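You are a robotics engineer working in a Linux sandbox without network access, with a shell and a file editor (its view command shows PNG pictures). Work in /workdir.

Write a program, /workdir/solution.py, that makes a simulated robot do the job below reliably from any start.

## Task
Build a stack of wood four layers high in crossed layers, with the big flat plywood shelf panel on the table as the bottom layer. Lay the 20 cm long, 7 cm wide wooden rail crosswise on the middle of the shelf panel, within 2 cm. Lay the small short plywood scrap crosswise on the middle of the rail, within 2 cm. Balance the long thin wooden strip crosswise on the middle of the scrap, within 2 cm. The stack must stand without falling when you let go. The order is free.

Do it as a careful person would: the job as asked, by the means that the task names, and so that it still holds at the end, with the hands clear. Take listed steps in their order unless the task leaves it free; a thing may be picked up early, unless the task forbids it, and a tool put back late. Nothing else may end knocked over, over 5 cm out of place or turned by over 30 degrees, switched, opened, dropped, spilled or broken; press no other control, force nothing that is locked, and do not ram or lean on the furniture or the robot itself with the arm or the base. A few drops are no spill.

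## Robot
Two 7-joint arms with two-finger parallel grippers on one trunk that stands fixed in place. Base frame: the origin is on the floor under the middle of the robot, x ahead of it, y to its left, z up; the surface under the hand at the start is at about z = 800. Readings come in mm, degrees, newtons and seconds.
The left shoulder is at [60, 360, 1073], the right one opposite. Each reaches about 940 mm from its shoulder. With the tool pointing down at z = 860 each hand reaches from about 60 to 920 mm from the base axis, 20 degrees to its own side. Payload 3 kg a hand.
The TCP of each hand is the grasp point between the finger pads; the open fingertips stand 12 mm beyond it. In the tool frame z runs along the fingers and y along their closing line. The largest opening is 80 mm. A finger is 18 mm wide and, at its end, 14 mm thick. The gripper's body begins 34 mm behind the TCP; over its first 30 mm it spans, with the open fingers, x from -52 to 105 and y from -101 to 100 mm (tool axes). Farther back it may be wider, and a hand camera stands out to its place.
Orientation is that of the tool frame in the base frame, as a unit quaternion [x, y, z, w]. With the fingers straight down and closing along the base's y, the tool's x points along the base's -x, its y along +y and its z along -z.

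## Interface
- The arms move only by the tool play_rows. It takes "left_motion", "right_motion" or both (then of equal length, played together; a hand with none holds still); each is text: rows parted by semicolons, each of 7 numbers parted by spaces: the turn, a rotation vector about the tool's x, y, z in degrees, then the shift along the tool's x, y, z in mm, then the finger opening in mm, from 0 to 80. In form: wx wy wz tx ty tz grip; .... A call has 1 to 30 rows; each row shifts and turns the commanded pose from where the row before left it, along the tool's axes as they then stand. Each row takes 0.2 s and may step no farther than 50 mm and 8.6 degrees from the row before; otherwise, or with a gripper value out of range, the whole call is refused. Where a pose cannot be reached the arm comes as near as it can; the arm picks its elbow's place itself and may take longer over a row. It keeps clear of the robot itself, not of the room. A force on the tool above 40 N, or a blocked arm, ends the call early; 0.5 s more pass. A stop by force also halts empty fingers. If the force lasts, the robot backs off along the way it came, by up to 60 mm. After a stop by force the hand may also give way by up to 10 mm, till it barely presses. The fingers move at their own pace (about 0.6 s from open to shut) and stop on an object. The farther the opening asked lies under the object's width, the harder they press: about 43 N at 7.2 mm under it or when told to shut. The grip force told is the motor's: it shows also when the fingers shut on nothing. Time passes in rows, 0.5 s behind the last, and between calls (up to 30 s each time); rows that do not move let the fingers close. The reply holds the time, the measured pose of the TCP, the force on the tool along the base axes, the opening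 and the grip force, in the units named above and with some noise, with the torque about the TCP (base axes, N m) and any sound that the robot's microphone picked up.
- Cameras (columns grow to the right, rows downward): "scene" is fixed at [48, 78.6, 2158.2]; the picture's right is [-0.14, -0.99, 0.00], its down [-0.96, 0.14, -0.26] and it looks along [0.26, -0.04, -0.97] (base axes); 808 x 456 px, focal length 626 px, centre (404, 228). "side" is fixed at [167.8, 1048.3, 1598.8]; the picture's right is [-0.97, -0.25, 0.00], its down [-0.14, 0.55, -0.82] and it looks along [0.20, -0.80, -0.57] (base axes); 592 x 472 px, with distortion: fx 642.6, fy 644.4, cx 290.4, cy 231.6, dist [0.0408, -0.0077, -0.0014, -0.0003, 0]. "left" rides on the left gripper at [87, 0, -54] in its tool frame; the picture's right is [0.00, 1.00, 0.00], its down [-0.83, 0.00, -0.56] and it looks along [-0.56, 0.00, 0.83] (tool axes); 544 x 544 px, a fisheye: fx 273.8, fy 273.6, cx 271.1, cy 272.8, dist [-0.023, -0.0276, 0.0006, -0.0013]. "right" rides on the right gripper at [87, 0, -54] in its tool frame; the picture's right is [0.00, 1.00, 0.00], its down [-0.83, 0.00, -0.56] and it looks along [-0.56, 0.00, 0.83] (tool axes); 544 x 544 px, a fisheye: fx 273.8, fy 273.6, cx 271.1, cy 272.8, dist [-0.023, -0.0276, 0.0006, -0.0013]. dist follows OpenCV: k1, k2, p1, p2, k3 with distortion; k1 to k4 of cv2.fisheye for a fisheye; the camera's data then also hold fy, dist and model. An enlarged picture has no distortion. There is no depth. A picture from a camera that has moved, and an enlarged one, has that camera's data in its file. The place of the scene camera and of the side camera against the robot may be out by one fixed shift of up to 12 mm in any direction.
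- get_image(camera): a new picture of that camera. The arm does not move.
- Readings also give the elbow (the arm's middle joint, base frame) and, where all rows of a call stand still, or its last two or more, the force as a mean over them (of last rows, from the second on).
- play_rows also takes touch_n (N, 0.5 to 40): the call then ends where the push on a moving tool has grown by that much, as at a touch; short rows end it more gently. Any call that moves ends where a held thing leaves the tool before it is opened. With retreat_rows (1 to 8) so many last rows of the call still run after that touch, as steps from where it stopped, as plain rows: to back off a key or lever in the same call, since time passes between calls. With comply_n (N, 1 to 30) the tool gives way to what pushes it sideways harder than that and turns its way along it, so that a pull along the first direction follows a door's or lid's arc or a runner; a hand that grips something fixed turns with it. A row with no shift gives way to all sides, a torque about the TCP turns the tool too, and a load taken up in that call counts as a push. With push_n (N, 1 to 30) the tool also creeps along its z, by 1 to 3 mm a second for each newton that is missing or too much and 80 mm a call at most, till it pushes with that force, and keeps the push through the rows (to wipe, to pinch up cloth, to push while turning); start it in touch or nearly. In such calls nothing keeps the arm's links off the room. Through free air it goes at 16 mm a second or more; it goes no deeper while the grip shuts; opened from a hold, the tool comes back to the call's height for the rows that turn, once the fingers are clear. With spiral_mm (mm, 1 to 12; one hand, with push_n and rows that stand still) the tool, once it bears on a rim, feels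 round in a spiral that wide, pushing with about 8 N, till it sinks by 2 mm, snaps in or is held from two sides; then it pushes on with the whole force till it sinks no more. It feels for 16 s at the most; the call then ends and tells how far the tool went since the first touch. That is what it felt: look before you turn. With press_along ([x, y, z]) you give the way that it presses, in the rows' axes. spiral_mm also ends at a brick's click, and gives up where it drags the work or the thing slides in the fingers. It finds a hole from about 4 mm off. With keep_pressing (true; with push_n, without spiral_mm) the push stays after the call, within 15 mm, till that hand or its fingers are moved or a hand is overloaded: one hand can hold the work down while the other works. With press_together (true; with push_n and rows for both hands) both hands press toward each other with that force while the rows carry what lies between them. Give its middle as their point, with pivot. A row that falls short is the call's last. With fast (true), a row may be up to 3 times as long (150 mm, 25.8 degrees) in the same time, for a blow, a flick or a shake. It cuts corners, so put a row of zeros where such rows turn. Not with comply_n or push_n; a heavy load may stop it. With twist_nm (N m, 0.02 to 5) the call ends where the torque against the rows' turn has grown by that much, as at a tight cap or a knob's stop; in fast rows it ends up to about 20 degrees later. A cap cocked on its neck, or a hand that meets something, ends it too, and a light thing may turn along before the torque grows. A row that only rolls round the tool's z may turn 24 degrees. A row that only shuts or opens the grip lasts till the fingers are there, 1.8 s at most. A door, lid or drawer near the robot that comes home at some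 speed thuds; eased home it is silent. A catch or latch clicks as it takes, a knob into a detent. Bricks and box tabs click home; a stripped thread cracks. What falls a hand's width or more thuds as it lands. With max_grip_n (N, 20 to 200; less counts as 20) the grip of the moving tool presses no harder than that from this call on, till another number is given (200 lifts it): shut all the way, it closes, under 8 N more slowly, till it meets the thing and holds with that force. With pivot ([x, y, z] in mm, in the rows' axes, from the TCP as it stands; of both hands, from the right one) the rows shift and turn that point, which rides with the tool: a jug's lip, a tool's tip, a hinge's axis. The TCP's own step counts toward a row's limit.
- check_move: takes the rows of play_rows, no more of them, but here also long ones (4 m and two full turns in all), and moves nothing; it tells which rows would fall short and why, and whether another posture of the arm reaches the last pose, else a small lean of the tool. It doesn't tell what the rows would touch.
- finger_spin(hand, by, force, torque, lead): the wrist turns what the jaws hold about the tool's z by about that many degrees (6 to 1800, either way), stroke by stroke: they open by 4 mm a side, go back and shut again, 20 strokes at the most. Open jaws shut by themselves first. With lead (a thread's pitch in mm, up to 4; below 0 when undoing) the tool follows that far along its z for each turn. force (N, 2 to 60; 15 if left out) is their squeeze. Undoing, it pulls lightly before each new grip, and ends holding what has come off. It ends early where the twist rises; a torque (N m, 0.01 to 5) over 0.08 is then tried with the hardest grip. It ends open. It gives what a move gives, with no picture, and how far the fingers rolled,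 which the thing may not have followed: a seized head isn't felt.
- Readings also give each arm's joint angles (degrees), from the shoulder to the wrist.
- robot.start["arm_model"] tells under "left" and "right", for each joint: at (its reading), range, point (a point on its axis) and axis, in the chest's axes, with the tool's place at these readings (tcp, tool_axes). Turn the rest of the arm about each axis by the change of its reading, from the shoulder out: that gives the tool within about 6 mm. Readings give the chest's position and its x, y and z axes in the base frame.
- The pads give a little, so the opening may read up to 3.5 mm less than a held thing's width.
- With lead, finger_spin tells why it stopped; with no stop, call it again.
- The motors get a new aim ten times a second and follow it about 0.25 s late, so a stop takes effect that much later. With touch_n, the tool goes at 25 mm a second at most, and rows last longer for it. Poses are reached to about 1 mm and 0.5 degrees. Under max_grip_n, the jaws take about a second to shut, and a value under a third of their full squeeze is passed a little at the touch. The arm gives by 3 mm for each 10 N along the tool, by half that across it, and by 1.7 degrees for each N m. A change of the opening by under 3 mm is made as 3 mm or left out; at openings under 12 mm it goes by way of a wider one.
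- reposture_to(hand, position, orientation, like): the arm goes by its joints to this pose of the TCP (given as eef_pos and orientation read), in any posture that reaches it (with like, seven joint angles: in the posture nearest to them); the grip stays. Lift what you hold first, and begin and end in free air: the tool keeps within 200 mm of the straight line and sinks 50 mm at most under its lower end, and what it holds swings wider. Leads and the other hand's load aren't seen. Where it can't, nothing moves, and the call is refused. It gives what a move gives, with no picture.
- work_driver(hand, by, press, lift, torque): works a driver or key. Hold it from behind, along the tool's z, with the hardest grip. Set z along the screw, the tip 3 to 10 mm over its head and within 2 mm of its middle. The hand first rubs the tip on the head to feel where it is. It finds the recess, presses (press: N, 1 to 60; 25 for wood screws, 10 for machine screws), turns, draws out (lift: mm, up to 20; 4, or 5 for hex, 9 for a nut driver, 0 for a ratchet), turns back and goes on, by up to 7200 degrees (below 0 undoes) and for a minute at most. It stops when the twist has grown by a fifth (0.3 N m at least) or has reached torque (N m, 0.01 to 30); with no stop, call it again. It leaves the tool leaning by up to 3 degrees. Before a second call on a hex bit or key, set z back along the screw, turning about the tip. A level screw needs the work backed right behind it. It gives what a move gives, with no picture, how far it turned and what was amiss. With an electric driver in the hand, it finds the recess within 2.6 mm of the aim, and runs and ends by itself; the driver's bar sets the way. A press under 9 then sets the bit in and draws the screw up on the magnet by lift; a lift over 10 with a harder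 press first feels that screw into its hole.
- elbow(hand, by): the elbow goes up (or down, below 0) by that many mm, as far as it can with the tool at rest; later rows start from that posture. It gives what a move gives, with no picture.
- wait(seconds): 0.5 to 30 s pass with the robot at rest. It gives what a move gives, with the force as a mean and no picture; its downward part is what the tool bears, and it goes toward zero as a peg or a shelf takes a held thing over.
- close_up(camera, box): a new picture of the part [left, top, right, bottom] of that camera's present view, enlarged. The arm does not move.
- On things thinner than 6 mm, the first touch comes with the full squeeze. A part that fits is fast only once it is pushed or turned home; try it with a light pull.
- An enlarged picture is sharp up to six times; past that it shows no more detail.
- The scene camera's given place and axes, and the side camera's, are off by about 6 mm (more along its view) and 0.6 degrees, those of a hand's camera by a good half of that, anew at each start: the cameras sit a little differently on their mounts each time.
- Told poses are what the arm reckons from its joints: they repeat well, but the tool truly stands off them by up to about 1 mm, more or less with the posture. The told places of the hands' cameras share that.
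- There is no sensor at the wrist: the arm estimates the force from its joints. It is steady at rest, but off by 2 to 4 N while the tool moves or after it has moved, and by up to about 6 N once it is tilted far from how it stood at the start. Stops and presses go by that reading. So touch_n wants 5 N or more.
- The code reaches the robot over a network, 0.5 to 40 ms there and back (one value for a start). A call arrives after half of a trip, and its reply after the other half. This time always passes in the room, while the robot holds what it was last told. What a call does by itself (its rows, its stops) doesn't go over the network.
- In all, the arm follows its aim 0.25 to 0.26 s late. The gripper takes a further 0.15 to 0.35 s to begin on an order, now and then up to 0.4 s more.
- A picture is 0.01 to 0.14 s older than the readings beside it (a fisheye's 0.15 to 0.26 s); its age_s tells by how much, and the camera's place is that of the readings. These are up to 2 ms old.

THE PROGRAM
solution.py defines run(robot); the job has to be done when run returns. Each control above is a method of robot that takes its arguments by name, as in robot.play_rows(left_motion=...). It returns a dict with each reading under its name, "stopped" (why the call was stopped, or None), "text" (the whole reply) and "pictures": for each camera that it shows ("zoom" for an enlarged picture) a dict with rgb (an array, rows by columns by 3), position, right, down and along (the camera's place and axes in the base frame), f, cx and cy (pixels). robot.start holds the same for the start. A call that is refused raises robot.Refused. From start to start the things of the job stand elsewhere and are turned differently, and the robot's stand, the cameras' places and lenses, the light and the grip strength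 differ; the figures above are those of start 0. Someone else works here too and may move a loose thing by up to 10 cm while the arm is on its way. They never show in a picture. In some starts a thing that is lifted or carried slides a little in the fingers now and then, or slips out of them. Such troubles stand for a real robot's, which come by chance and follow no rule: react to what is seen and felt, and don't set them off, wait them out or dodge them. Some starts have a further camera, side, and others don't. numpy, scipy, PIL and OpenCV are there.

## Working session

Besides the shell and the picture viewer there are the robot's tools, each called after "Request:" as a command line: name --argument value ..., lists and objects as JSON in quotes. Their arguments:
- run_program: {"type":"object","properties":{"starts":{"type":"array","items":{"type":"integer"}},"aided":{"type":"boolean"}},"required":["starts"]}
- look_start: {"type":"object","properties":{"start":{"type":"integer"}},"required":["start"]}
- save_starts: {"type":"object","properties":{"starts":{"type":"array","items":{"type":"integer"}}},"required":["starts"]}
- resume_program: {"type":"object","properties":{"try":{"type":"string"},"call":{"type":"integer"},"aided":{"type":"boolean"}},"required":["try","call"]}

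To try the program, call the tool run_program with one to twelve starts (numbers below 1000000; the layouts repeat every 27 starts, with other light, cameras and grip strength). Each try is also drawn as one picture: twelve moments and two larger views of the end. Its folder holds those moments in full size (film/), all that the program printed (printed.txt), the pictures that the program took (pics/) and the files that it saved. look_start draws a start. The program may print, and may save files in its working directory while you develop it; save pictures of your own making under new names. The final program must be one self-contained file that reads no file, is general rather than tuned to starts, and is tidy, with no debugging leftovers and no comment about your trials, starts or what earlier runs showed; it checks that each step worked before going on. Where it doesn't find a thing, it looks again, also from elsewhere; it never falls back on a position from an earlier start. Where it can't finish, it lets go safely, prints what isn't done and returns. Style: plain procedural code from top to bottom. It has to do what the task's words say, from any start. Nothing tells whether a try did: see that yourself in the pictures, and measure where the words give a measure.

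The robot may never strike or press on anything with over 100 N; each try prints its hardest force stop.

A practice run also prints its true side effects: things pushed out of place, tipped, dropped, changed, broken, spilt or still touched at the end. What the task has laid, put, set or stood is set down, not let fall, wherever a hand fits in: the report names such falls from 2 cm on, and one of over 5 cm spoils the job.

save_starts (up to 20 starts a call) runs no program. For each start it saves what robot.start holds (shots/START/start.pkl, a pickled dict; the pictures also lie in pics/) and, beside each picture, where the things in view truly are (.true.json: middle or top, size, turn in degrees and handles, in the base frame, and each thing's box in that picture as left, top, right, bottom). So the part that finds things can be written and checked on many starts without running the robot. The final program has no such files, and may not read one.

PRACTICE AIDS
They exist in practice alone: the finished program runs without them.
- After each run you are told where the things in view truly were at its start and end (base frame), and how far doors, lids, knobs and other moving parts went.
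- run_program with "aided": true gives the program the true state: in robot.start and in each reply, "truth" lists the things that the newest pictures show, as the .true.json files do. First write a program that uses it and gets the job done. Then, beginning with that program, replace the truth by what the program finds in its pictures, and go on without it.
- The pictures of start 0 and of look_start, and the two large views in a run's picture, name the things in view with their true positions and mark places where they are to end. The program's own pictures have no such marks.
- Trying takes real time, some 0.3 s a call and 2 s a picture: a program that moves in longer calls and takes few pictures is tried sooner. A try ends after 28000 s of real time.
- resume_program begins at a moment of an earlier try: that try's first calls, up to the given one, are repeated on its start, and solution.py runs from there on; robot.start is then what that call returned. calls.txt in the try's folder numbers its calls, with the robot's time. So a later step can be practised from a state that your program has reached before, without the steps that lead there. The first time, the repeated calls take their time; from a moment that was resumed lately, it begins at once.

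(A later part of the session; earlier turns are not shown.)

View /workdir/runs/036_start191/film.png

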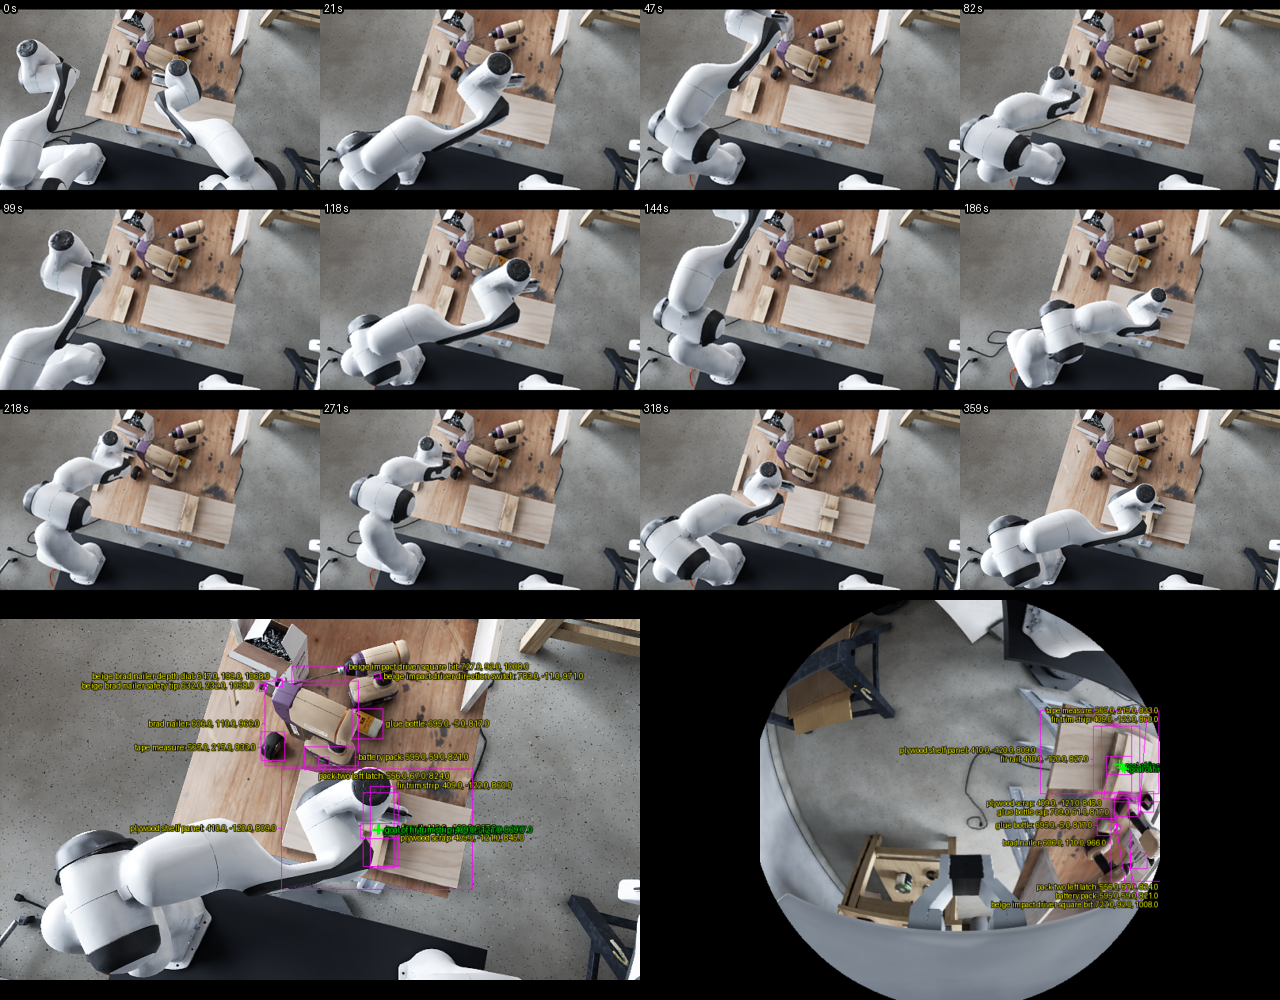

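```bash
cd /workdir; sed -n 1,420p solution.py
```

```text
"""Stacks rail, scrap and strip crosswise on the shelf panel, with the left arm.

The hand camera surveys the bench: the pieces are found by their outlines, the clutter by stereo.
A piece that the hand cannot get round is first slid clear under the fingertips. Every step is
checked, and the next one is chosen from where the pieces are then seen to lie.

Lengths are in mm and angles in degrees. A piece's pose is (centre, axes), with x along its length.
A hand pose is (x, y, z, yaw, pitch, roll), with all angles zero when the fingers point down.
"""
from contextlib import suppress
from types import SimpleNamespace

import cv2
import numpy as np
from scipy import ndimage, optimize
from scipy.spatial.transform import Rotation

TABLE = 800.0
LAYERS = ["panel", "rail", "scrap", "strip"]
SIZE = {"panel": np.array([485.0, 222.0, 17.6]), "rail": np.array([200.0, 70.0, 19.0]),
        "scrap": np.array([94.0, 40.0, 18.0]), "strip": np.array([220.0, 30.0, 12.0])}

# Blends of the logarithms of red, green and blue. Sun and shade leave the redness much as it is.
TONE = np.array([-0.6, 1.6, 0.0], "f4")
WARMTH = np.array([1.2, 0.0, -1.2], "f4")
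REDNESS = np.array([1.0, -1.6, 0.6], "f4")
REDDER_THAN_PANEL = {"panel": 0.0, "rail": 0.0, "scrap": -0.025, "strip": -0.012}
GRAIN = 0.025  # the steepest change of tone that is put down to the wood's grain
GLARE = np.log(248 + 15.0)
CONVINCING = 0.57  # the likeness from which a pose is taken,
SURE = 0.7         # and from which it needs no second look

UP = np.array([0.0, 0.0, 1.0])
SIDES = np.array([[1.0, 0, 0], [-1, 0, 0], [0, 1, 0], [0, -1, 0]])
FINGERS_DOWN = np.diag([-1.0, 1.0, -1.0])
SHOULDER = np.array([60.0, 360.0, 1073.0])
CAMERA_ON_TOOL = np.array([87.0, 0.0, -54.0])
MOUNT_SPREAD = np.array([3, 3, 3, 0.3, 0.3, 0.3])  # how far the camera may sit off its given place
FLAT = (30, 30, 0, 0, 0, 10)                       # how far a fit may shift and turn a piece that lies flat,
ANY_WAY = (30, 30, 10, 15, 15, 10)                 # and one that may lean on another

CELL = 6.0
GRID_CORNER = np.array([0.0, -640.0, TABLE - 18])
GRID_SHAPE = (200, 230, 74)


# ---------------------------------------------------------------- geometry

def turn(axis, degrees):
    return Rotation.from_rotvec(np.radians(degrees) * np.asarray(axis, float)).as_matrix()


def unit(vectors):
    return vectors / (np.linalg.norm(vectors, axis=-1, keepdims=True) + 1e-9)


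def lattice(*ticks):
    return np.stack(np.meshgrid(*ticks, indexing="ij"), -1).reshape(-1, len(ticks)).astype(float)


def heading(pose):
    return np.degrees(np.arctan2(pose[1][1, 0], pose[1][0, 0]))


def flat_pose(name, xy, base, yaw):
    return np.array([xy[0], xy[1], base + SIZE[name][2] / 2]), turn(UP, yaw)


def is_flat(pose):
    return pose[1][2, 2] > 0.99999


def top_of(name, pose):
    return pose[0][2] + SIZE[name][2] / 2


def without(poses, *names):
    return {name: pose for name, pose in poses.items() if name not in names}


def box_distance(points, name, pose):
    """Distance of points from a piece, below zero inside it."""
    out = np.abs((points - pose[0]) @ pose[1]) - SIZE[name] / 2
    return np.linalg.norm(np.maximum(out, 0), axis=-1) + np.minimum(out.max(-1), 0)


def underside(name, pose):
    """Points spread over a piece's lower face."""
    length, width, height = SIZE[name]
    points = lattice(np.linspace(-0.5, 0.5, 13) * length, [-width / 2, 0, width / 2], [-height / 2])
    return points @ pose[1].T + pose[0]


def overlap(name, pose, other, other_pose):
    """How deep two pieces reach into each other as seen from above; below zero if they are apart."""
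    depths = []
    for axis in (*pose[1].T[:2], *other_pose[1].T[:2]):
        axis = unit(axis * [1, 1, 0])
        reach = np.abs(axis @ pose[1]) @ SIZE[name] / 2 + np.abs(axis @ other_pose[1]) @ SIZE[other] / 2
        depths.append(reach - abs(axis @ (pose[0] - other_pose[0])))
    return min(depths)


def box_in_way(origin, rays, low, high, reach=np.inf):
    """Which rays meet the box before they have gone `reach` times their length."""
    rays = np.where(np.abs(rays) < 1e-9, 1e-9, rays)
    a, b = (np.subtract(corner, origin, dtype=rays.dtype) / rays for corner in (low, high))
    enter, leave = np.minimum(a, b).max(-1), np.maximum(a, b).min(-1)
    return (enter < leave) & (leave > 0) & (enter < reach)


def hidden(eye, points, poses):
    """Which points lie behind a piece, as seen from the eye."""
    covered = np.zeros(points.shape[:-1], bool)
    for name, (centre, axes) in poses.items():
        box = SIZE[name] / 2 + [2, 2, -1.5]
        covered |= box_in_way((eye - centre) @ axes, (points - eye) @ axes, -box, box, 1.0)
    return covered


# ---------------------------------------------------------------- pictures

def pixel_rays(view, rows, cols):
    """Each pixel's ray in the camera's axes, and whether it lies in the useful part of the fisheye's circle."""
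    u, v = np.meshgrid((np.arange(cols) - view["cx"]) / view["f"], (np.arange(rows) - view["cy"]) / view["fy"])
    radius = np.hypot(u, v) + 1e-9
    angles = np.linspace(0, 1.2, 200)
    angle = np.interp(radius, angles * np.polyval([*view["dist"][::-1], 1], angles ** 2), angles)
    return np.dstack([u * np.sin(angle) / radius, v * np.sin(angle) / radius, np.cos(angle)]).astype("f4"), radius <= 1


def make_view(picture, tool_place, tool_axes, gap):
    """A hand camera picture as logarithms of its colours, blank where it shows the hand itself."""
    view = {key: picture[key] for key in ("f", "fy", "cx", "cy", "dist")}
    view["place"] = np.array(picture["position"], float)
    view["axes"] = Rotation.from_matrix(np.array([picture["right"], picture["down"], picture["along"]]).T).as_matrix()
    rays, useful = pixel_rays(view, *picture["rgb"].shape[:2])
    eye, rays = (view["place"] - tool_place) @ tool_axes, rays @ (view["axes"].T @ tool_axes).astype("f4")
    blind = ~useful | box_in_way(eye, rays, [-50, -125, -120], [32, 125, -30])
    for side in (-1, 1):
        for z_low, z_high, thickness in ((-10, 15, 19), (-45, -10, 31)):
            y_low, y_high = sorted([side * (gap / 2 - 3), side * (gap / 2 + thickness)])
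            blind |= box_in_way(eye, rays, [-13, y_low, z_low], [13, y_high, z_high])
    view["whole"] = view["colour"] = np.where(blind[..., None], np.nan, np.log(picture["rgb"].astype("f4") + 15))
    return view


def camera(view, mount):
    """Place and axes of a view's camera, corrected for how it sits on its mount."""
    return view["place"] + view["axes"] @ mount[:3], view["axes"] @ turn(mount[3:], 1)


def sample(view, mount, points, layer="colour"):
    """A layer of the view at points of the room; NaN where it does not show them."""
    place, axes = (part.astype("f4") for part in camera(view, mount))
    rays = ((points.astype("f4") - place) @ axes).reshape(len(points), -1, 3)
    aside = np.hypot(rays[..., 0], rays[..., 1]) + 1e-9
    angle = np.arctan2(aside, rays[..., 2])
    scale = np.where(angle < 1.1, angle * np.polyval(np.float32([*view["dist"][::-1], 1]), angle ** 2), 9) / aside
    u = view["cx"] + view["f"] * scale * rays[..., 0]
    v = view["cy"] + view["fy"] * scale * rays[..., 1]
    values = cv2.remap(view[layer], u.astype("f4"), v.astype("f4"), cv2.INTER_LINEAR, borderValue=(np.nan,) * 4)
    return values.reshape(*points.shape[:-1], -1)


# ---------------------------------------------------------------- finding the pieces

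def propose(views, mount, base, centre=(560, 50), span=1300, step=2.5, count=5):
    """For each piece, the likeliest poses lying flat at height `base`, by its outline in all views."""
    n = int(span / step) // 2 * 2 + 1
    ticks = (np.arange(n) - n // 2) * step
    xs, ys = np.meshgrid(centre[0] + ticks, centre[1] + ticks)
    slopes = []
    for view in views:
        tones = [sample(view, mount, np.dstack([xs, ys, np.full_like(xs, z)])) @ TONE for z in (base, base + 16)]
        foot, top = (np.gradient(cv2.GaussianBlur(tone, (5, 5), 1.0), step) for tone in tones)
        slopes.append((foot, top, (view["place"][0] - xs).astype("f4"), (view["place"][1] - ys).astype("f4")))
    seen_by = sum(np.isfinite(top[0] + top[1]).astype("f4") for _, top, _, _ in slopes)
    best = {name: (np.zeros((n, n), "f4"), np.zeros((n, n))) for name in LAYERS}
    for yaw in np.arange(0, 90, 2.0):
        spin = cv2.getRotationMatrix2D((n // 2, n // 2), yaw, 1)
        edges = []
        for angle in np.radians(yaw + np.array([0, 180, 90, 270])):
            c, s = np.float32(np.cos(angle)), np.float32(np.sin(angle))
            total = 0
            for foot, top, dx, dy in slopes:
                # A side that faces the camera ends at its foot, one that faces away at its top.
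                gy, gx = np.where(dx * c + dy * s > 0, foot, top)
                fall = -(gx * c + gy * s)
                fall = np.fmax(np.maximum(fall, -0.3 * fall) - np.abs(gx * s - gy * c), 0)
                total = total + cv2.dilate(fall / (fall + 0.02), np.ones((3, 3), "u1"))
            edges.append(cv2.warpAffine(total / (seen_by + 0.5), spin, (n, n)))
        for name, (scores, yaws) in best.items():
            length, width = np.round(SIZE[name][:2] / step).astype(int).tolist()
            for extra, a, b in ((0, length, width), (90, width, length)):
                score = (np.roll(cv2.blur(edges[0], (1, b)), -(a // 2), 1)
                         * np.roll(cv2.blur(edges[1], (1, b)), a // 2, 1)
                         * np.roll(cv2.blur(edges[2], (a, 1)), -(b // 2), 0)
                         * np.roll(cv2.blur(edges[3], (a, 1)), b // 2, 0))
                score = cv2.warpAffine(score, spin, (n, n), flags=cv2.INTER_LINEAR | cv2.WARP_INVERSE_MAP)
                yaws[score > scores] = yaw + extra
                np.maximum(scores, score, out=scores)
    proposals = {name: [] for name in LAYERS}
    for name, (scores, yaws) in best.items():
        for _ in range(count):
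            i, j = np.unravel_index(scores.argmax(), scores.shape)
            proposals[name].append(flat_pose(name, (xs[i, j], ys[i, j]), base, yaws[i, j]))
            cv2.circle(scores, (int(j), int(i)), int(25 / step), 0, -1)
    return proposals


def find_edges(view, mount, name, pose, others, window):
    """Looks for a piece's edges within `window` of where its pose puts them, stretch by stretch."""
    half, (centre, axes) = SIZE[name] / 2, pose
    place, view_axes = camera(view, mount)
    eye = (place - centre) @ axes
    spots, sides, facing, stretches = [], [], [], []
    for side, normal in enumerate(SIDES):
        along = np.abs(np.cross(normal, UP))
        length = along @ half - 3
        faces_camera = eye @ normal > np.abs(normal) @ half
        for part in np.linspace(-length, length, max(2, round(length / 9)) * 7).reshape(-1, 7):
            stretch = len(spots)
            for height in (half[2], -half[2])[:1 + faces_camera]:
                spots.append(normal * half + part[:, None] * along + height * UP)
                sides.append(side)
                facing.append(faces_camera)
                stretches.append(stretch)
    spots, normals = np.array(spots), SIDES[sides]
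    offsets = np.arange(-window - 4, window + 4.1, 0.5)
    across = spots[:, :, None] + offsets[:, None] * normals[:, None, None]
    profiles = sample(view, mount, across @ axes.T + centre).mean(1)
    profiles[hidden(place, spots @ axes.T + centre, others).any(1)] = np.nan
    fall = -2 * ndimage.gaussian_filter1d(profiles, 1.6, axis=1, order=1, radius=5)
    shown = np.isfinite(fall[:, np.abs(offsets) <= 2, 0]).all(1)
    # The pieces are mostly paler than what lies round them.
    strength = np.hypot(np.maximum(fall @ TONE, -0.6 * fall @ TONE), fall @ WARMTH)
    grain = np.minimum(np.nanpercentile(strength[shown], 35, axis=1), GRAIN) if shown.any() else 0
    strength = np.nan_to_num(strength)
    peaks = (strength >= np.roll(strength, 1, 1)) & (strength > np.roll(strength, -1, 1)) & (np.abs(offsets) <= window)
    rows = np.arange(len(spots))
    i = (strength * peaks * (1 - 0.5 * (offsets / window) ** 2)).argmax(1).clip(1, len(offsets) - 2)
    before, at, after = (strength[rows, i + k] for k in (-1, 0, 1))
    offset = offsets[i] + 0.25 * np.clip((before - after) / np.minimum(before - 2 * at + after, -1e-9), -2, 2)
    rays = ((spots[:, 3] + offset[:, None] * normals) @ axes.T + centre - place)[shown]
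    ranges = np.linalg.norm(rays, axis=1)
    return SimpleNamespace(ray=rays @ view_axes, side=np.array(sides)[shown], facing=np.array(facing)[shown],
                           stretch=np.array(stretches)[shown],
                           clarity=np.clip(((at * peaks[rows, i])[shown] - grain) / (0.03 + grain), 0, 1),
                           noise=0.4 + (0.3 + 0.0013 * ranges) * ranges / np.maximum(-rays[:, 2], 30))


def edge_misses(view, mount, name, pose, edges):
    """How far outside the piece each edge lies; on a side that faces the camera, from its top or its foot."""
    place, view_axes = camera(view, mount)
    half, normals = SIZE[name] / 2, SIDES[edges.side]
    eye, rays = (place - pose[0]) @ pose[1], edges.ray @ view_axes.T @ pose[1]
    top, foot = (((eye + rays * ((z - eye[2]) / rays[:, 2:])) * normals).sum(1) - np.abs(normals) @ half
                 for z in (half[2], -half[2]))
    return np.where(edges.facing & (np.abs(foot) < np.abs(top)), foot, top)


def fit(views, mount, poses, others, slack=FLAT, windows=(8, 5, 3), calibrate=False):
    """Moves the poses, and to calibrate also the camera's mount, onto the edges seen. Gives both."""
    spread = np.concatenate([np.tile(slack, len(poses)), MOUNT_SPREAD * calibrate])
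    free = spread > 0
    start = np.concatenate([np.zeros(6 * len(poses)), mount])

    def unpack(values):
        x = start.copy()
        x[free] = values * spread[free]
        return {name: (centre + axes @ step[:3], axes @ turn(step[3:], 1))
                for (name, (centre, axes)), step in zip(poses.items(), x.reshape(-1, 6))}, x[-6:]

    def errors(values):
        moved, seat = unpack(values)
        misses = np.concatenate([edge_misses(view, seat, name, moved[name], e) / e.noise for view, name, e in found])
        return np.concatenate([np.sign(misses) * np.sqrt(np.log1p((misses * 3 / window) ** 2)) * weights, values])

    values = start[free] / spread[free]
    for window in windows:
        moved, seat = unpack(values)
        found = [(view, name, find_edges(view, seat, name, pose, without({**others, **moved}, name), window))
                 for view in views for name, pose in moved.items()]
        weights = np.concatenate([np.sqrt(2 * e.clarity / np.bincount(e.side)[e.side]) for _, _, e in found])
        values = optimize.least_squares(errors, values, max_nfev=15, x_scale="jac").x
    return unpack(values)


def edge_support(views, mount, name, pose, others):
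    """The shares of a piece's ends and of its long sides that show an edge; NaN where they are out of sight."""
    good, weight, count = np.zeros((3, 4))
    for view in views:
        e = find_edges(view, mount, name, pose, others, 4)
        marks = (np.abs(edge_misses(view, mount, name, pose, e)) < 0.6 + 1.3 * e.noise) * e.clarity
        for stretch in set(e.stretch):
            rows = e.stretch == stretch
            side, sharpness = e.side[rows][0], e.noise[rows][0] ** -2
            good[side] += sharpness * marks[rows].max()
            weight[side] += sharpness
            count[side] += 1
    shares, trust = (good / (weight + 1e-9)).reshape(2, 2), (count / (count + 2)).reshape(2, 2)
    return (shares * trust).sum(1) / np.where(trust.any(1), trust.sum(1), np.nan)


def face_colours(view, mount, name, pose, others):
    """The colours that a view shows on a piece's top."""
    spots = lattice(np.linspace(-1, 1, 15), np.linspace(-1, 1, 5), [1]) * (SIZE[name] / 2 - [7, 7, 0])
    patches = (spots[:, None] + 1.5 * SIDES) @ pose[1].T + pose[0]
    colours = sample(view, mount, patches).mean(1)[~hidden(camera(view, mount)[0], patches[:, 0], others)]
    return colours[np.isfinite(colours[:, 0])]


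def panel_redness(views, mount, poses):
    """How red the panel looks in this camera and light; NaN if glare hides it."""
    colours = np.vstack([face_colours(view, mount, "panel", poses["panel"], without(poses, "panel")) for view in views])
    colours = colours[colours.max(1) < GLARE]
    return np.median(colours @ REDNESS) if len(colours) > 30 else np.nan


def likeness(views, mount, name, pose, others, redness):
    """From 0 to 1, how well outline and colour bear the pose out; 0 unless an end and a long side are in sight."""
    fitting = []
    for face in (face_colours(view, mount, name, pose, others) for view in views):
        if len(face) > 5:
            off = np.nan_to_num(face @ REDNESS - redness - REDDER_THAN_PANEL[name]) * (face.max(1) < GLARE)
            even = np.abs(face @ TONE - np.median(face @ TONE)) < 0.5
            fitting.extend(np.clip(2 - np.abs(off) / 0.035, 0, 1) * even)
    shares = edge_support(views, mount, name, pose, others)
    return np.nan_to_num(shares.mean() + shares.min()) / 2 * min(sum(fitting) / (0.85 * len(fitting) + 1), 1)


# ---------------------------------------------------------------- mapping the clutter

def disparities(left, right, shifts, band=120, margin=30):
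    """Matches two pictures, band by band to spare memory."""
    matcher = cv2.StereoSGBM_create(0, shifts, 5, P1=300, P2=3000, disp12MaxDiff=1, preFilterCap=31, uniquenessRatio=8,
                                    speckleWindowSize=60, speckleRange=1, mode=cv2.STEREO_SGBM_MODE_HH)
    bands = []
    for top in range(0, len(left), band):
        rows = slice(max(top - margin, 0), top + band + margin)
        bands.append(matcher.compute(left[rows], right[rows])[top - rows.start:][:band])
    return np.vstack(bands).astype("f4") / 16


def depth_map(first, second, mount, size=720, f=250.0, shifts=96):
    """Stereo between two views, for a made-up camera that looks straight down from the first."""
    a, b = camera(first, mount)[0], camera(second, mount)[0]
    right = unit(b - a)
    down = unit(np.cross(-UP, right))
    axes = np.column_stack([right, down, np.cross(right, down)])
    u, v = np.meshgrid(*(np.arange(low, size, dtype="f4") - size / 2 for low in (-shifts, 0)))
    rays = np.dstack([u, v, np.full_like(u, f)]) @ axes.T.astype("f4")
    images, shown = [], []
    for view, place in ((first, a), (second, b)):
        colour = sample(view, mount, place.astype("f4") + rays, "whole")
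        shown.append(cv2.erode(np.isfinite(colour[..., 0]).astype("u1"), np.ones((9, 9), "u1")) > 0)
        colour = cv2.GaussianBlur(np.nan_to_num(colour, nan=4.5), (0, 0), 0.7)
        images.append(np.clip((colour - 2.8) * 90, 0, 255).astype("u1"))
    shift = disparities(*images, shifts)
    partner = np.maximum(np.arange(size + shifts) - shift.astype(int), 0).clip(max=size + shifts - 1)
    matched = (shift > 4) & shown[0] & np.take_along_axis(shown[1], partner, 1)
    baseline = np.linalg.norm(b - a)
    depth = np.where(matched, f * baseline / np.maximum(shift, 1), np.nan)[:, shifts:]
    return SimpleNamespace(place=a, axes=axes, depth=depth.astype("f4"), f=f, baseline=baseline)


def depth_along(depths, rays):
    """How many times their length the rays go from a depth map's camera before they meet a surface."""
    x, y, z = np.moveaxis(rays.astype("f4") @ depths.axes.astype("f4"), -1, 0)
    u, v = (part / np.maximum(z, 1e-3) * depths.f + len(depths.depth) / 2 for part in (x, y))
    return cv2.remap(depths.depth, u, v, cv2.INTER_NEAREST, borderValue=np.nan) / np.maximum(z, 1e-3)


def blank_clutter(view, beside, mount, ceiling):
    """Blanks what stands above the ceiling in a view, so that it neither passes for a piece nor spoils one."""
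    place, axes = camera(view, mount)
    rays = pixel_rays(view, *view["whole"].shape[:2])[0] @ axes.T.astype("f4")
    depths = [depth_along(depth_map(view, other, mount), rays) for other in beside]
    view["heights"] = np.fmin.reduce([place[2] + rays[..., 2] * depth for depth in depths]).astype("f4")
    tall = ndimage.binary_opening(view["heights"] > ceiling, iterations=3)
    tall = ndimage.binary_dilation(tall, iterations=20, mask=~(view["heights"] < ceiling))
    view["colour"] = np.where(ndimage.binary_closing(tall, iterations=4)[..., None], np.nan, view["whole"])


def stereo_allows(views, mount, name, pose, ceiling):
    """Whether views with their clutter blanked show more than floor at a piece's place, and free air over it."""
    foot = underside(name, pose)
    solid = np.any([sample(view, mount, foot + SIZE[name][2] * UP, "heights") > TABLE - 30 for view in views], 0)
    free = np.any([np.isfinite(sample(view, mount, foot * [1, 1, 0] + ceiling * UP)) for view in views], 0)
    return solid.mean() > 0.3 and free.mean() > 0.7


def cells_of(level):
    """The places of the cells on one level of the grid."""
    return (GRID_CORNER + CELL * lattice(*map(range, GRID_SHAPE[:2]), [level])).reshape(*GRID_SHAPE[:2], 3)


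def stereo_votes(stations, mount):
    """For each cell, how many pairs of views see a surface there, and how many see through it."""
    solid, empty = np.zeros((2, *GRID_SHAPE), "u1")
    for views in stations:
        for first, second in zip(views, views[1:] + views[:1]):
            depths = depth_map(first, second, mount)
            for level in range(GRID_SHAPE[2]):
                rays = cells_of(level) - depths.place
                far = rays @ depths.axes[:, 2]
                beyond = (depth_along(depths, rays) - 1) * far
                slack = CELL + 0.3 * far ** 2 / (depths.f * depths.baseline)
                solid[..., level] += np.abs(beyond) < slack
                empty[..., level] += beyond >= slack
    return solid, empty


def distances(filled):
    """Each cell's distance from the nearest filled one."""
    squares = np.full(filled.shape, 200 ** 2, "f4")
    for level in np.flatnonzero(filled.any((0, 1))):
        across = ndimage.distance_transform_edt(~filled[..., level]).astype("f4")
        upward = np.arange(filled.shape[2], dtype="f4") - int(level)
```

```bash
cd /workdir; sed -n 420,800p solution.py
```

```text
        upward = np.arange(filled.shape[2], dtype="f4") - int(level)
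        np.minimum(squares, across[..., None] ** 2 + upward ** 2, out=squares)
    return CELL * np.sqrt(squares)


def map_room(stations, mount, poses):
    """Gives each cell's distance from the clutter, and how far inside the bench's edge each column stands."""
    solid, empty = stereo_votes(stations, mount)
    filled = (solid >= 2) & (2 * solid >= empty)
    bench = ndimage.binary_opening(ndimage.binary_closing(filled[..., :8].any(-1), iterations=3), iterations=2)
    apart = np.ones(GRID_SHAPE, bool)
    apart[..., :8] = False
    for level in range(8, 24):
        for name, pose in poses.items():
            apart[..., level] &= box_distance(cells_of(level) - 10 * UP, name, pose) > 18
    filled &= apart
    labels, _ = ndimage.label(filled, np.ones((3, 3, 3)))
    filled[filled] = np.bincount(labels[filled])[labels[filled]] >= 25
    # What no camera has seen through counts as filled, under a surface or close to one.
    unseen = (empty < 2) & apart
    filled |= unseen & np.logical_or.accumulate(filled[..., ::-1], -1)[..., ::-1]
    filled = ndimage.binary_dilation(filled, iterations=8, mask=unseen & (empty == 0))
    filled[..., :8] = filled[..., 8:9]
    return distances(filled), ndimage.distance_transform_edt(ndimage.binary_fill_holes(bench), CELL)


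def look_up(grid, points):
    """A grid's values at points of the room."""
    index = ((points - GRID_CORNER) / CELL)[..., :grid.ndim].reshape(-1, grid.ndim)
    return ndimage.map_coordinates(grid, index.T, order=1, mode="nearest").reshape(points.shape[:-1])


# ---------------------------------------------------------------- room for the arm

# Balls (x, y, z, radius) that fill the gripper's body, its camera and the wrist, in the tool's axes.
PALM = np.vstack([lattice([-17, 17], np.linspace(-89, 89, 8), [-47], [13]),
                  lattice([0], np.linspace(-74, 74, 5), [-66, -85], [30]),
                  lattice([50, 71, 92], [-11, 11], [-48], [14]),
                  [[-38, 0, -52, 21], [-38, 0, -72, 21], [82, 0, -66, 26], [50, 0, -88, 24], [0, 70, -118, 32]],
                  lattice([0], [0], [-135, -172, -210, -248], [47])])
# Balls (back along the forearm, out to its bulging side, radius) from the wrist's middle.
FOREARM = np.array([[0, -10, 54], [0, 45, 52], [0, 82, 47], [60, 85, 45], [125, 80, 46], [190, 55, 52],
                    [250, 15, 58], [320, 0, 60]], float)
LEANS = np.array([-15.0, -10, -5, 0, 8, 16, 24])
CARRY_HEIGHT = 36.0  # of a carried piece over the bench
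LAST_STEP = 18.0     # of a carried piece over its support
HOVER = 45.0         # of the hand over where it will grip
HIGH = TABLE + 430   # clear of everything on the bench
BEARABLE = 3.0       # the most strain that a pose may have


def hand_axes(hands):
    return Rotation.from_euler("ZYX", hands[..., 3:], degrees=True).as_matrix() @ FINGERS_DOWN


def bearing(places):
    return np.degrees(np.arctan2(places[..., 1] - SHOULDER[1], places[..., 0] - SHOULDER[0]))


def hand_pose(places, axes):
    """Hand poses for places and axes of the tool, with the yaw that the wrist can turn to."""
    angles = Rotation.from_matrix(axes @ FINGERS_DOWN).as_euler("ZYX", degrees=True)
    middle = bearing(places) - 45
    angles[..., 0] = (angles[..., 0] - middle + 180) % 360 - 180 + middle
    return np.concatenate([places, angles], -1)


def raised(hands, by):
    return hands + np.multiply.outer(by, [0, 0, 1, 0, 0, 0])


def arm_posture(hands):
    """The arm with its elbow up: wrist, elbow, forearm and the angles of the last two joints."""
    axes = hand_axes(hands)
    fingers = axes[..., 2]
    hub = hands[:, :3] - 207 * fingers
    inward = unit(np.cross(fingers, np.cross((SHOULDER - hub) * [1, 1, 0], fingers)))
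    offset = inward
    for _ in range(3):
        wrist = hub + 88 * offset
        reach = np.linalg.norm(wrist - SHOULDER, axis=1, keepdims=True)
        along = (wrist - SHOULDER) / reach
        above = unit(UP - along * along[:, 2:])
        angle = np.arccos(np.clip((393 ** 2 + reach ** 2 - 327 ** 2) / (2 * 393 * reach), -1, 1))
        back, to_elbow = (above * np.sin(a) - along * np.cos(a) for a in (angle + np.radians(12), angle))
        offset = unit(np.cross(fingers, np.cross(back, fingers)) + 0.1 * inward)
    rough = hands[:, 3] - bearing(hands)
    twist = np.degrees(np.arctan2((offset * axes[..., 1]).sum(1), (offset * axes[..., 0]).sum(1)))
    twist = rough + (twist - rough + 180) % 360 - 180
    return SimpleNamespace(axes=axes, wrist=wrist, reach=reach[:, 0], elbow=wrist + 393 * to_elbow, back=back,
                           side=np.cross(offset, fingers), twist=twist,
                           bend=np.degrees(np.arctan2((back * inward).sum(1), -(back * fingers).sum(1))))


def forearm_room(scene, arm):
    balls = arm.wrist[:, None] + FOREARM[:, :1] * arm.back[:, None] + FOREARM[:, 1:2] * arm.side[:, None]
    return (look_up(scene.clutter, balls) - FOREARM[:, 2]).min(1)


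def finger_balls(gap):
    """Balls that fill the fingers, short of their very ends, which may come close to what lies under them."""
    return np.array([[x, side * (gap / 2 + radius), z, radius] for side in (-1, 1)
                     for x, z, radius in ((-3, 1.5, 7.5), (3, 1.5, 7.5), (0, -4, 8.5), (0, -14, 11), (0, -26, 13))])


def shortfall(room, need, want):
    """Zero where there is the room wanted, one where there is just the room needed, then rising steeply."""
    return np.maximum((want - room) / (want - need), 0) ** 3


def strain(scene, hands, gap, poses, load=np.empty((0, 3)), close=True):
    """How hard each hand pose is on the arm's reach and on the room round it.

    `load` holds points of a held piece in the tool's axes. With `close`, the fingers may come near the pieces.
    """
    shape, hands = hands.shape[:-1], hands.reshape(-1, 6)
    arm = arm_posture(hands)
    balls = np.vstack([PALM, finger_balls(gap), np.column_stack([load, np.zeros(len(load))])])
    points = hands[:, None, :3] + balls[:, :3] @ arm.axes.transpose(0, 2, 1)
    to_clutter = look_up(scene.clutter, points) - balls[:, 3]
    to_pieces = np.full(points.shape[:2], 99.0)
    low = points[..., 2] - balls[:, 3] < TABLE + 100
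    for name, pose in poses.items():
        to_pieces[low] = np.minimum(to_pieces[low], box_distance(points[low], name, pose))
    to_pieces -= balls[:, 3]
    to_table = points[..., 2] - balls[:, 3] - TABLE
    body, tips = slice(len(PALM)), slice(len(PALM), None)
    total = (shortfall(to_clutter[:, body].min(1), 7, 30) + shortfall(forearm_room(scene, arm), 22, 55)
             + shortfall(to_clutter[:, tips].min(1), 2, 18)
             + shortfall(np.minimum(to_pieces, to_table)[:, body].min(1), 4, 10)
             + (shortfall(to_pieces[:, tips].min(1), 1, 6) if close else
                shortfall(np.minimum(to_pieces, to_table)[:, tips].min(1), 7, 15))
             + shortfall(-arm.reach, -706, -680) + shortfall(arm.reach, 222, 255) + shortfall(arm.bend, 10, 22)
             + shortfall(-np.abs(arm.twist + 45), -152, -135))
    return total.reshape(shape)


def reach_strain(scene, hands, gap, poses):
    """The strain of coming down to hand poses from above."""
    return np.max([strain(scene, raised(hands, by), gap, poses) for by in (0, HOVER / 2, HOVER)], 0)


# ---------------------------------------------------------------- planning

def spread_out(waypoints, count):
    """Poses along paths of waypoints, `count` to each leg."""
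    legs = np.diff(waypoints, axis=-2)[..., None, :]
    poses = waypoints[..., :-1, None, :] + legs * (np.arange(1, count + 1) / count)[:, None]
    return poses.reshape(*waypoints.shape[:-2], -1, 6)


def plan_path(scene, start, goal, gap, poses, load=np.empty((0, 3))):
    """Waypoints from start to goal, found by random search, or None. A load is kept low over the bench."""
    def costs(paths, count):
        hands = spread_out(paths, count)
        hard = np.minimum(strain(scene, hands, gap, poses, load, close=False), 60)
        steps = np.repeat(np.linalg.norm(np.diff(paths, axis=1) * [1, 1, 1, 2, 4, 4], axis=-1), count, 1) / count
        risk = 0
        if len(load):
            risk = (np.maximum(hands[..., 2] - min(start[2], goal[2]), 0) / 100
                    + shortfall(look_up(scene.bench, hands[..., :3]), 30, 80))
        return ((0.15 + hard + risk) * steps).sum(1) + 20 * hard.max(1), hard.max(1)

    best = np.linspace(start, goal, 5)
    allowed = strain(scene, best[[0, -1]], gap, poses, load, close=False).max()
    if costs(best[None], 20)[1][0] <= min(allowed, 1) + 0.02:
        return best[-1:]
    spread = np.array([60, 60, 8, 25, 0, 0] if len(load) else [70, 70, 80, 25, 7, 4])
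    for scale in np.concatenate([np.geomspace(1.5, 0.15, 9)] * 3).reshape(3, -1):
        for factor in scale:
            paths = np.tile(best, (70, 1, 1))
            noise = scene.random.normal(size=(69, 1, 6)) + scene.random.normal(size=(69, 3, 6))
            paths[1:, 1:4] += 0.7 * factor * spread * noise * (scene.random.random((69, 3, 1)) < 0.8)
            best = paths[costs(paths, 9)[0].argmin()]
        if costs(best[None], 30)[1][0] <= allowed + 1:
            return best[1:]
    return None


def opening(name):
    return min(SIZE[name][1] + 12, 80)


def holds_of(name):
    """The ways (lean, shift along its length) to hold a piece across its width."""
    return lattice(LEANS, np.linspace(-1, 1, 5) * {"rail": 36, "scrap": 24, "strip": 12}[name])


def grips(name, pose, holds):
    """The hand poses for holds on a piece, either way round, with the fingertips just above its foot."""
    lean = np.radians(holds[:, 0])
    height = 3 + 12 * np.cos(lean) + 9 * np.abs(np.sin(lean)) - SIZE[name][2] / 2
    places = np.column_stack([holds[:, 1], 0 * height, height])
    leaning = turn(np.outer(holds[:, 0], [0, 1, 0]), 1) @ FINGERS_DOWN
    either_way = (pose[1], pose[1] @ turn(UP, 180))
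    return np.array([hand_pose(pose[0] + places @ axes.T, axes @ leaning) for axes in either_way])


def plan_grip(scene, poses, name, goal, hand):
    """The hold that suits both taking a piece and laying it at the goal."""
    holds, others = holds_of(name), without(poses, name)
    take, lay = grips(name, poses[name], holds), grips(name, goal, holds)
    hard = (reach_strain(scene, take, opening(name), others)[:, None]
            + reach_strain(scene, lay, opening(name), others)[None])
    effort = (np.abs(take[:, None, :, 3] - lay[None, :, :, 3]) + np.abs(take[:, None, :, 3] - hand[3])) / 2000
    cost = hard + effort + 0.08 * (holds[:, 0] / 15) ** 2 + 0.1 * (holds[:, 1] / holds[:, 1].max()) ** 2
    i, j, k = np.unravel_index(cost.argmin(), cost.shape)
    return SimpleNamespace(name=name, cost=cost[i, j, k], strain=hard[i, j, k], hand=take[i, k], gap=opening(name),
                           hold=holds[k], lay=lay[j, k], shift=None)


def free_runs(scene, poses, name):
    """The shifts along which a piece can slide without meeting anything or leaving the bench."""
    pose, runs = poses[name], []
    points = underside(name, pose) + 10 * UP
    level = {other: p for other, p in without(poses, name).items() if top_of(other, p) > pose[0][2] - SIZE[name][2]}
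    for angle in np.arange(0, 360, 22.5):
        for length in (8, 16, 28, 42, 60, 80, 105, 130):
            shift = turn(UP, angle)[:, 0] * length
            moved = (pose[0] + shift, pose[1])
            if (look_up(scene.clutter, points + shift).min() < min(look_up(scene.clutter, points).min() - 1, 10)
                    or look_up(scene.bench, moved[0]) < min(look_up(scene.bench, pose[0]) - 1, 55)
                    or any(overlap(name, moved, *o) > max(overlap(name, pose, *o) + 0.5, -8) for o in level.items())):
                break
            runs.append(shift)
    return runs


def slid_by(name, poses, shift):
    """A piece's pose after a slide. One that leans comes to lie flat once it is off the others."""
    pose = (poses[name][0] + shift, poses[name][1])
    if is_flat(pose) or any(overlap(name, pose, *other) > -5 for other in without(poses, name).items()):
        return pose
    return flat_pose(name, pose[0], TABLE, heading(pose))


def presses(name, pose):
    """Hand poses with one corner of the shut fingertips on a piece's top, and what their lean and offset cost."""
    pitches, rolls = [-20, -10, 12, 24, 38], [-12, -4, 4, 12]
    ways = lattice([-0.22, 0, 0.22], [-0.32, 0, 0.32], np.arange(-180, 180, 15), pitches, rolls)
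    spots = pose[0] + np.column_stack([ways[:, :2], np.full(len(ways), 0.5)]) * SIZE[name] @ pose[1].T
    axes = hand_axes(np.column_stack([spots, ways[:, 2:] + [heading(pose), 0, 0]]))
    corners = lattice([-9, 9], [-14, 14], [12]) @ axes.transpose(0, 2, 1)
    lowest = corners[np.arange(len(ways)), corners[..., 2].argmin(1)]
    effort = (ways / [0.22, 0.32, 1, 20, 12]) ** 2 @ [0.25, 0.15, 0, 0.1, 0.1]
    return hand_pose(spots - lowest, axes), effort


def plan_slide(scene, poses, slid, name, goal, hand):
    """The slide of one piece after which the piece `name` is easiest to take, or None."""
    pose, others = poses[slid], without(poses, slid)
    hands, effort = presses(slid, pose)
    effort += np.abs(hands[:, 3] - hand[3]) / 2000
    first = np.argsort(strain(scene, hands, 0, others) + effort)[:40]
    hands, effort = hands[first], effort[first]
    hard = reach_strain(scene, hands, 0, others)
    options = [(plan_grip(scene, {**poses, slid: slid_by(slid, poses, shift)}, name, goal, hand).cost
                + np.linalg.norm(shift) / 400, shift) for shift in free_runs(scene, poses, slid)]
    plans = []
    for cost, shift in sorted(options, key=lambda option: option[0])[:15]:
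        way = np.append(shift, [0, 0, 0])
        halfway, arrived = strain(scene, hands + way / 2, 0, others), reach_strain(scene, hands + way, 0, others)
        worst = np.max([hard, halfway, arrived], 0)
        k = (worst + effort).argmin()
        plans.append(SimpleNamespace(name=slid, cost=cost + 0.5 * (worst[k] + effort[k]) + 0.3, strain=worst[k],
                                     hand=hands[k], gap=0, shift=shift))
    return min(plans, key=lambda plan: plan.cost, default=None)


def plan_step(scene, name, goal, hand, loose):
    """The next step that brings a piece to its goal (taking it, or sliding it or a loose neighbour), or None."""
    poses = scene.poses
    plans = [plan_grip(scene, poses, name, goal, hand)]
    if plans[0].cost > 0.6:
        slides = [plan_slide(scene, poses, slid, name, goal, hand) for slid in loose
                  if overlap(slid, poses[slid], name, poses[name]) > -35]
        plans += [plan for plan in slides if plan and plan.strain < BEARABLE]
    best = min(plans, key=lambda plan: plan.cost)
    return best if best.strain < BEARABLE else None


def goal_of(name, poses):
    """Where a piece belongs: crosswise on the middle of the layer below."""
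    below = LAYERS[LAYERS.index(name) - 1]
    return flat_pose(name, poses[below][0], top_of(below, poses[below]), heading(poses[below]) + 90)


def in_place(name, poses):
    pose, goal = poses[name], goal_of(name, poses)
    askew = (heading(pose) - heading(goal) + 90) % 180 - 90
    return (is_flat(pose) and abs(pose[0][2] - goal[0][2]) < 4
            and np.linalg.norm(pose[0] - goal[0]) < 10 and abs(askew) < 6)


def unstacked(poses):
    """The layers from the lowest one up that is not known to be in its place."""
    for level, name in enumerate(LAYERS[1:], 1):
        if name not in poses or LAYERS[level - 1] not in poses or not in_place(name, poses):
            return LAYERS[level:]
    return []


def in_the_way(name, poses):
    """The piece that has to be put aside before `name` can go to its goal, or None."""
    goal, loose = goal_of(name, poses), LAYERS[LAYERS.index(name):]
    found = [other for other in loose[1:]
             if overlap(other, poses[other], name, poses[name]) > 3 and poses[other][0][2] > poses[name][0][2] + 3
             or overlap(other, poses[other], name, goal) > -10 and poses[other][0][2] > goal[0][2] - SIZE[name][2] / 2]
    if not found:
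        return None
    found += [other for other in loose if any(overlap(other, poses[other], f, poses[f]) > 3 for f in found)]
    highest = max(found, key=lambda other: poses[other][0][2])
    return None if highest == name else highest


def parking(scene, name, holds):
    """A free place on the bench for a piece, and the hand pose that lays it there with one of the holds."""
    others, options = without(scene.poses, name), []
    for x, y, yaw in lattice(np.arange(250, 900, 30), np.arange(-200, 500, 30), [0, 90]):
        pose = flat_pose(name, (x, y), TABLE, yaw)
        points = underside(name, pose) + 10 * UP
        apart = -max(overlap(name, pose, *other) for other in others.items())
        inside = look_up(scene.bench, pose[0])
        if apart > 8 and inside > 55 and look_up(scene.clutter, points).min() > 25:
            hands = grips(name, pose, holds).reshape(-1, 6)
            hard = reach_strain(scene, hands, opening(name), others)
            cost = (hard.min() + 0.5 * shortfall(apart, 20, 110) + 0.5 * shortfall(inside, 55, 110)
                    + np.linalg.norm(pose[0] - scene.poses["panel"][0]) / 2000)
            options.append((cost, pose, hands[hard.argmin()]))
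    return min(options, key=lambda option: option[0], default=(0, None, None))[1:]


# ---------------------------------------------------------------- moving

def read_hand(reply, side="left"):
    return hand_pose(np.array(reply[side + "_eef_pos"]), Rotation.from_quat(reply[side + "_orientation"]).as_matrix())


def note(bot, reply):
    bot.reply, bot.hand = reply, read_hand(reply)


def move(bot, waypoints, gap, step=30, side="left", **options):
    """Takes a hand through the waypoints. False if it was stopped on the way."""
    hands = [read_hand(bot.reply, side)]
    for waypoint in waypoints:
        change = waypoint - hands[-1]
        count = int(max(np.linalg.norm(change[:3]) / step, np.linalg.norm(change[3:]) / 6.5)) + 1
        hands.extend(np.linspace(hands[-1], waypoint, count + 1)[1:])
    hands = np.array(hands + hands[-1:] * 2)
    axes = hand_axes(hands)
    turns = Rotation.from_matrix(axes[:-1].transpose(0, 2, 1) @ axes[1:]).as_rotvec(degrees=True)
    shifts = np.einsum("ni,nij->nj", np.diff(hands[:, :3], axis=0), axes[:-1])
    rows = [" ".join(f"{value:.3f}" for value in (*w, *t, gap)) for w, t in zip(turns, shifts)]
    for first in range(0, len(rows), 30):
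        note(bot, bot.robot.play_rows(**{side + "_motion": ";".join(rows[first:first + 30])}, **options))
        if bot.reply["stopped"]:
            return False
    return True


def grip(bot, gap):
    """Sets the fingers and gives the opening that they came to."""
    move(bot, [bot.hand] * 3, gap)
    return bot.reply["left_finger_gap"]


def idle_motion(model, joints):
    """The way the joints can turn together while the hand stays where it is."""
    spin, shift, motions = np.eye(3), np.zeros(3), []
    for axis, point, change in zip(model["axis"], model["point"], joints - model["at"]):
        axis, point = spin @ axis, spin @ point + shift
        motions.append([*axis, *np.cross(point, axis)])
        spin, shift = turn(axis, change) @ spin, turn(axis, change) @ (shift - point) + point
    return np.linalg.svd(motions)[0][:, -1]


def lift_elbow(bot, room):
    """Unrolls the upper arm, which brings the elbow up; the less room the forearm has, the more exactly."""
    joints, last_roll = np.array(bot.reply["left_joint angles"]), np.inf
    while np.clip(0.15 * (room - 30), 4, 25) < abs(joints[2]) < last_roll - 2:
```

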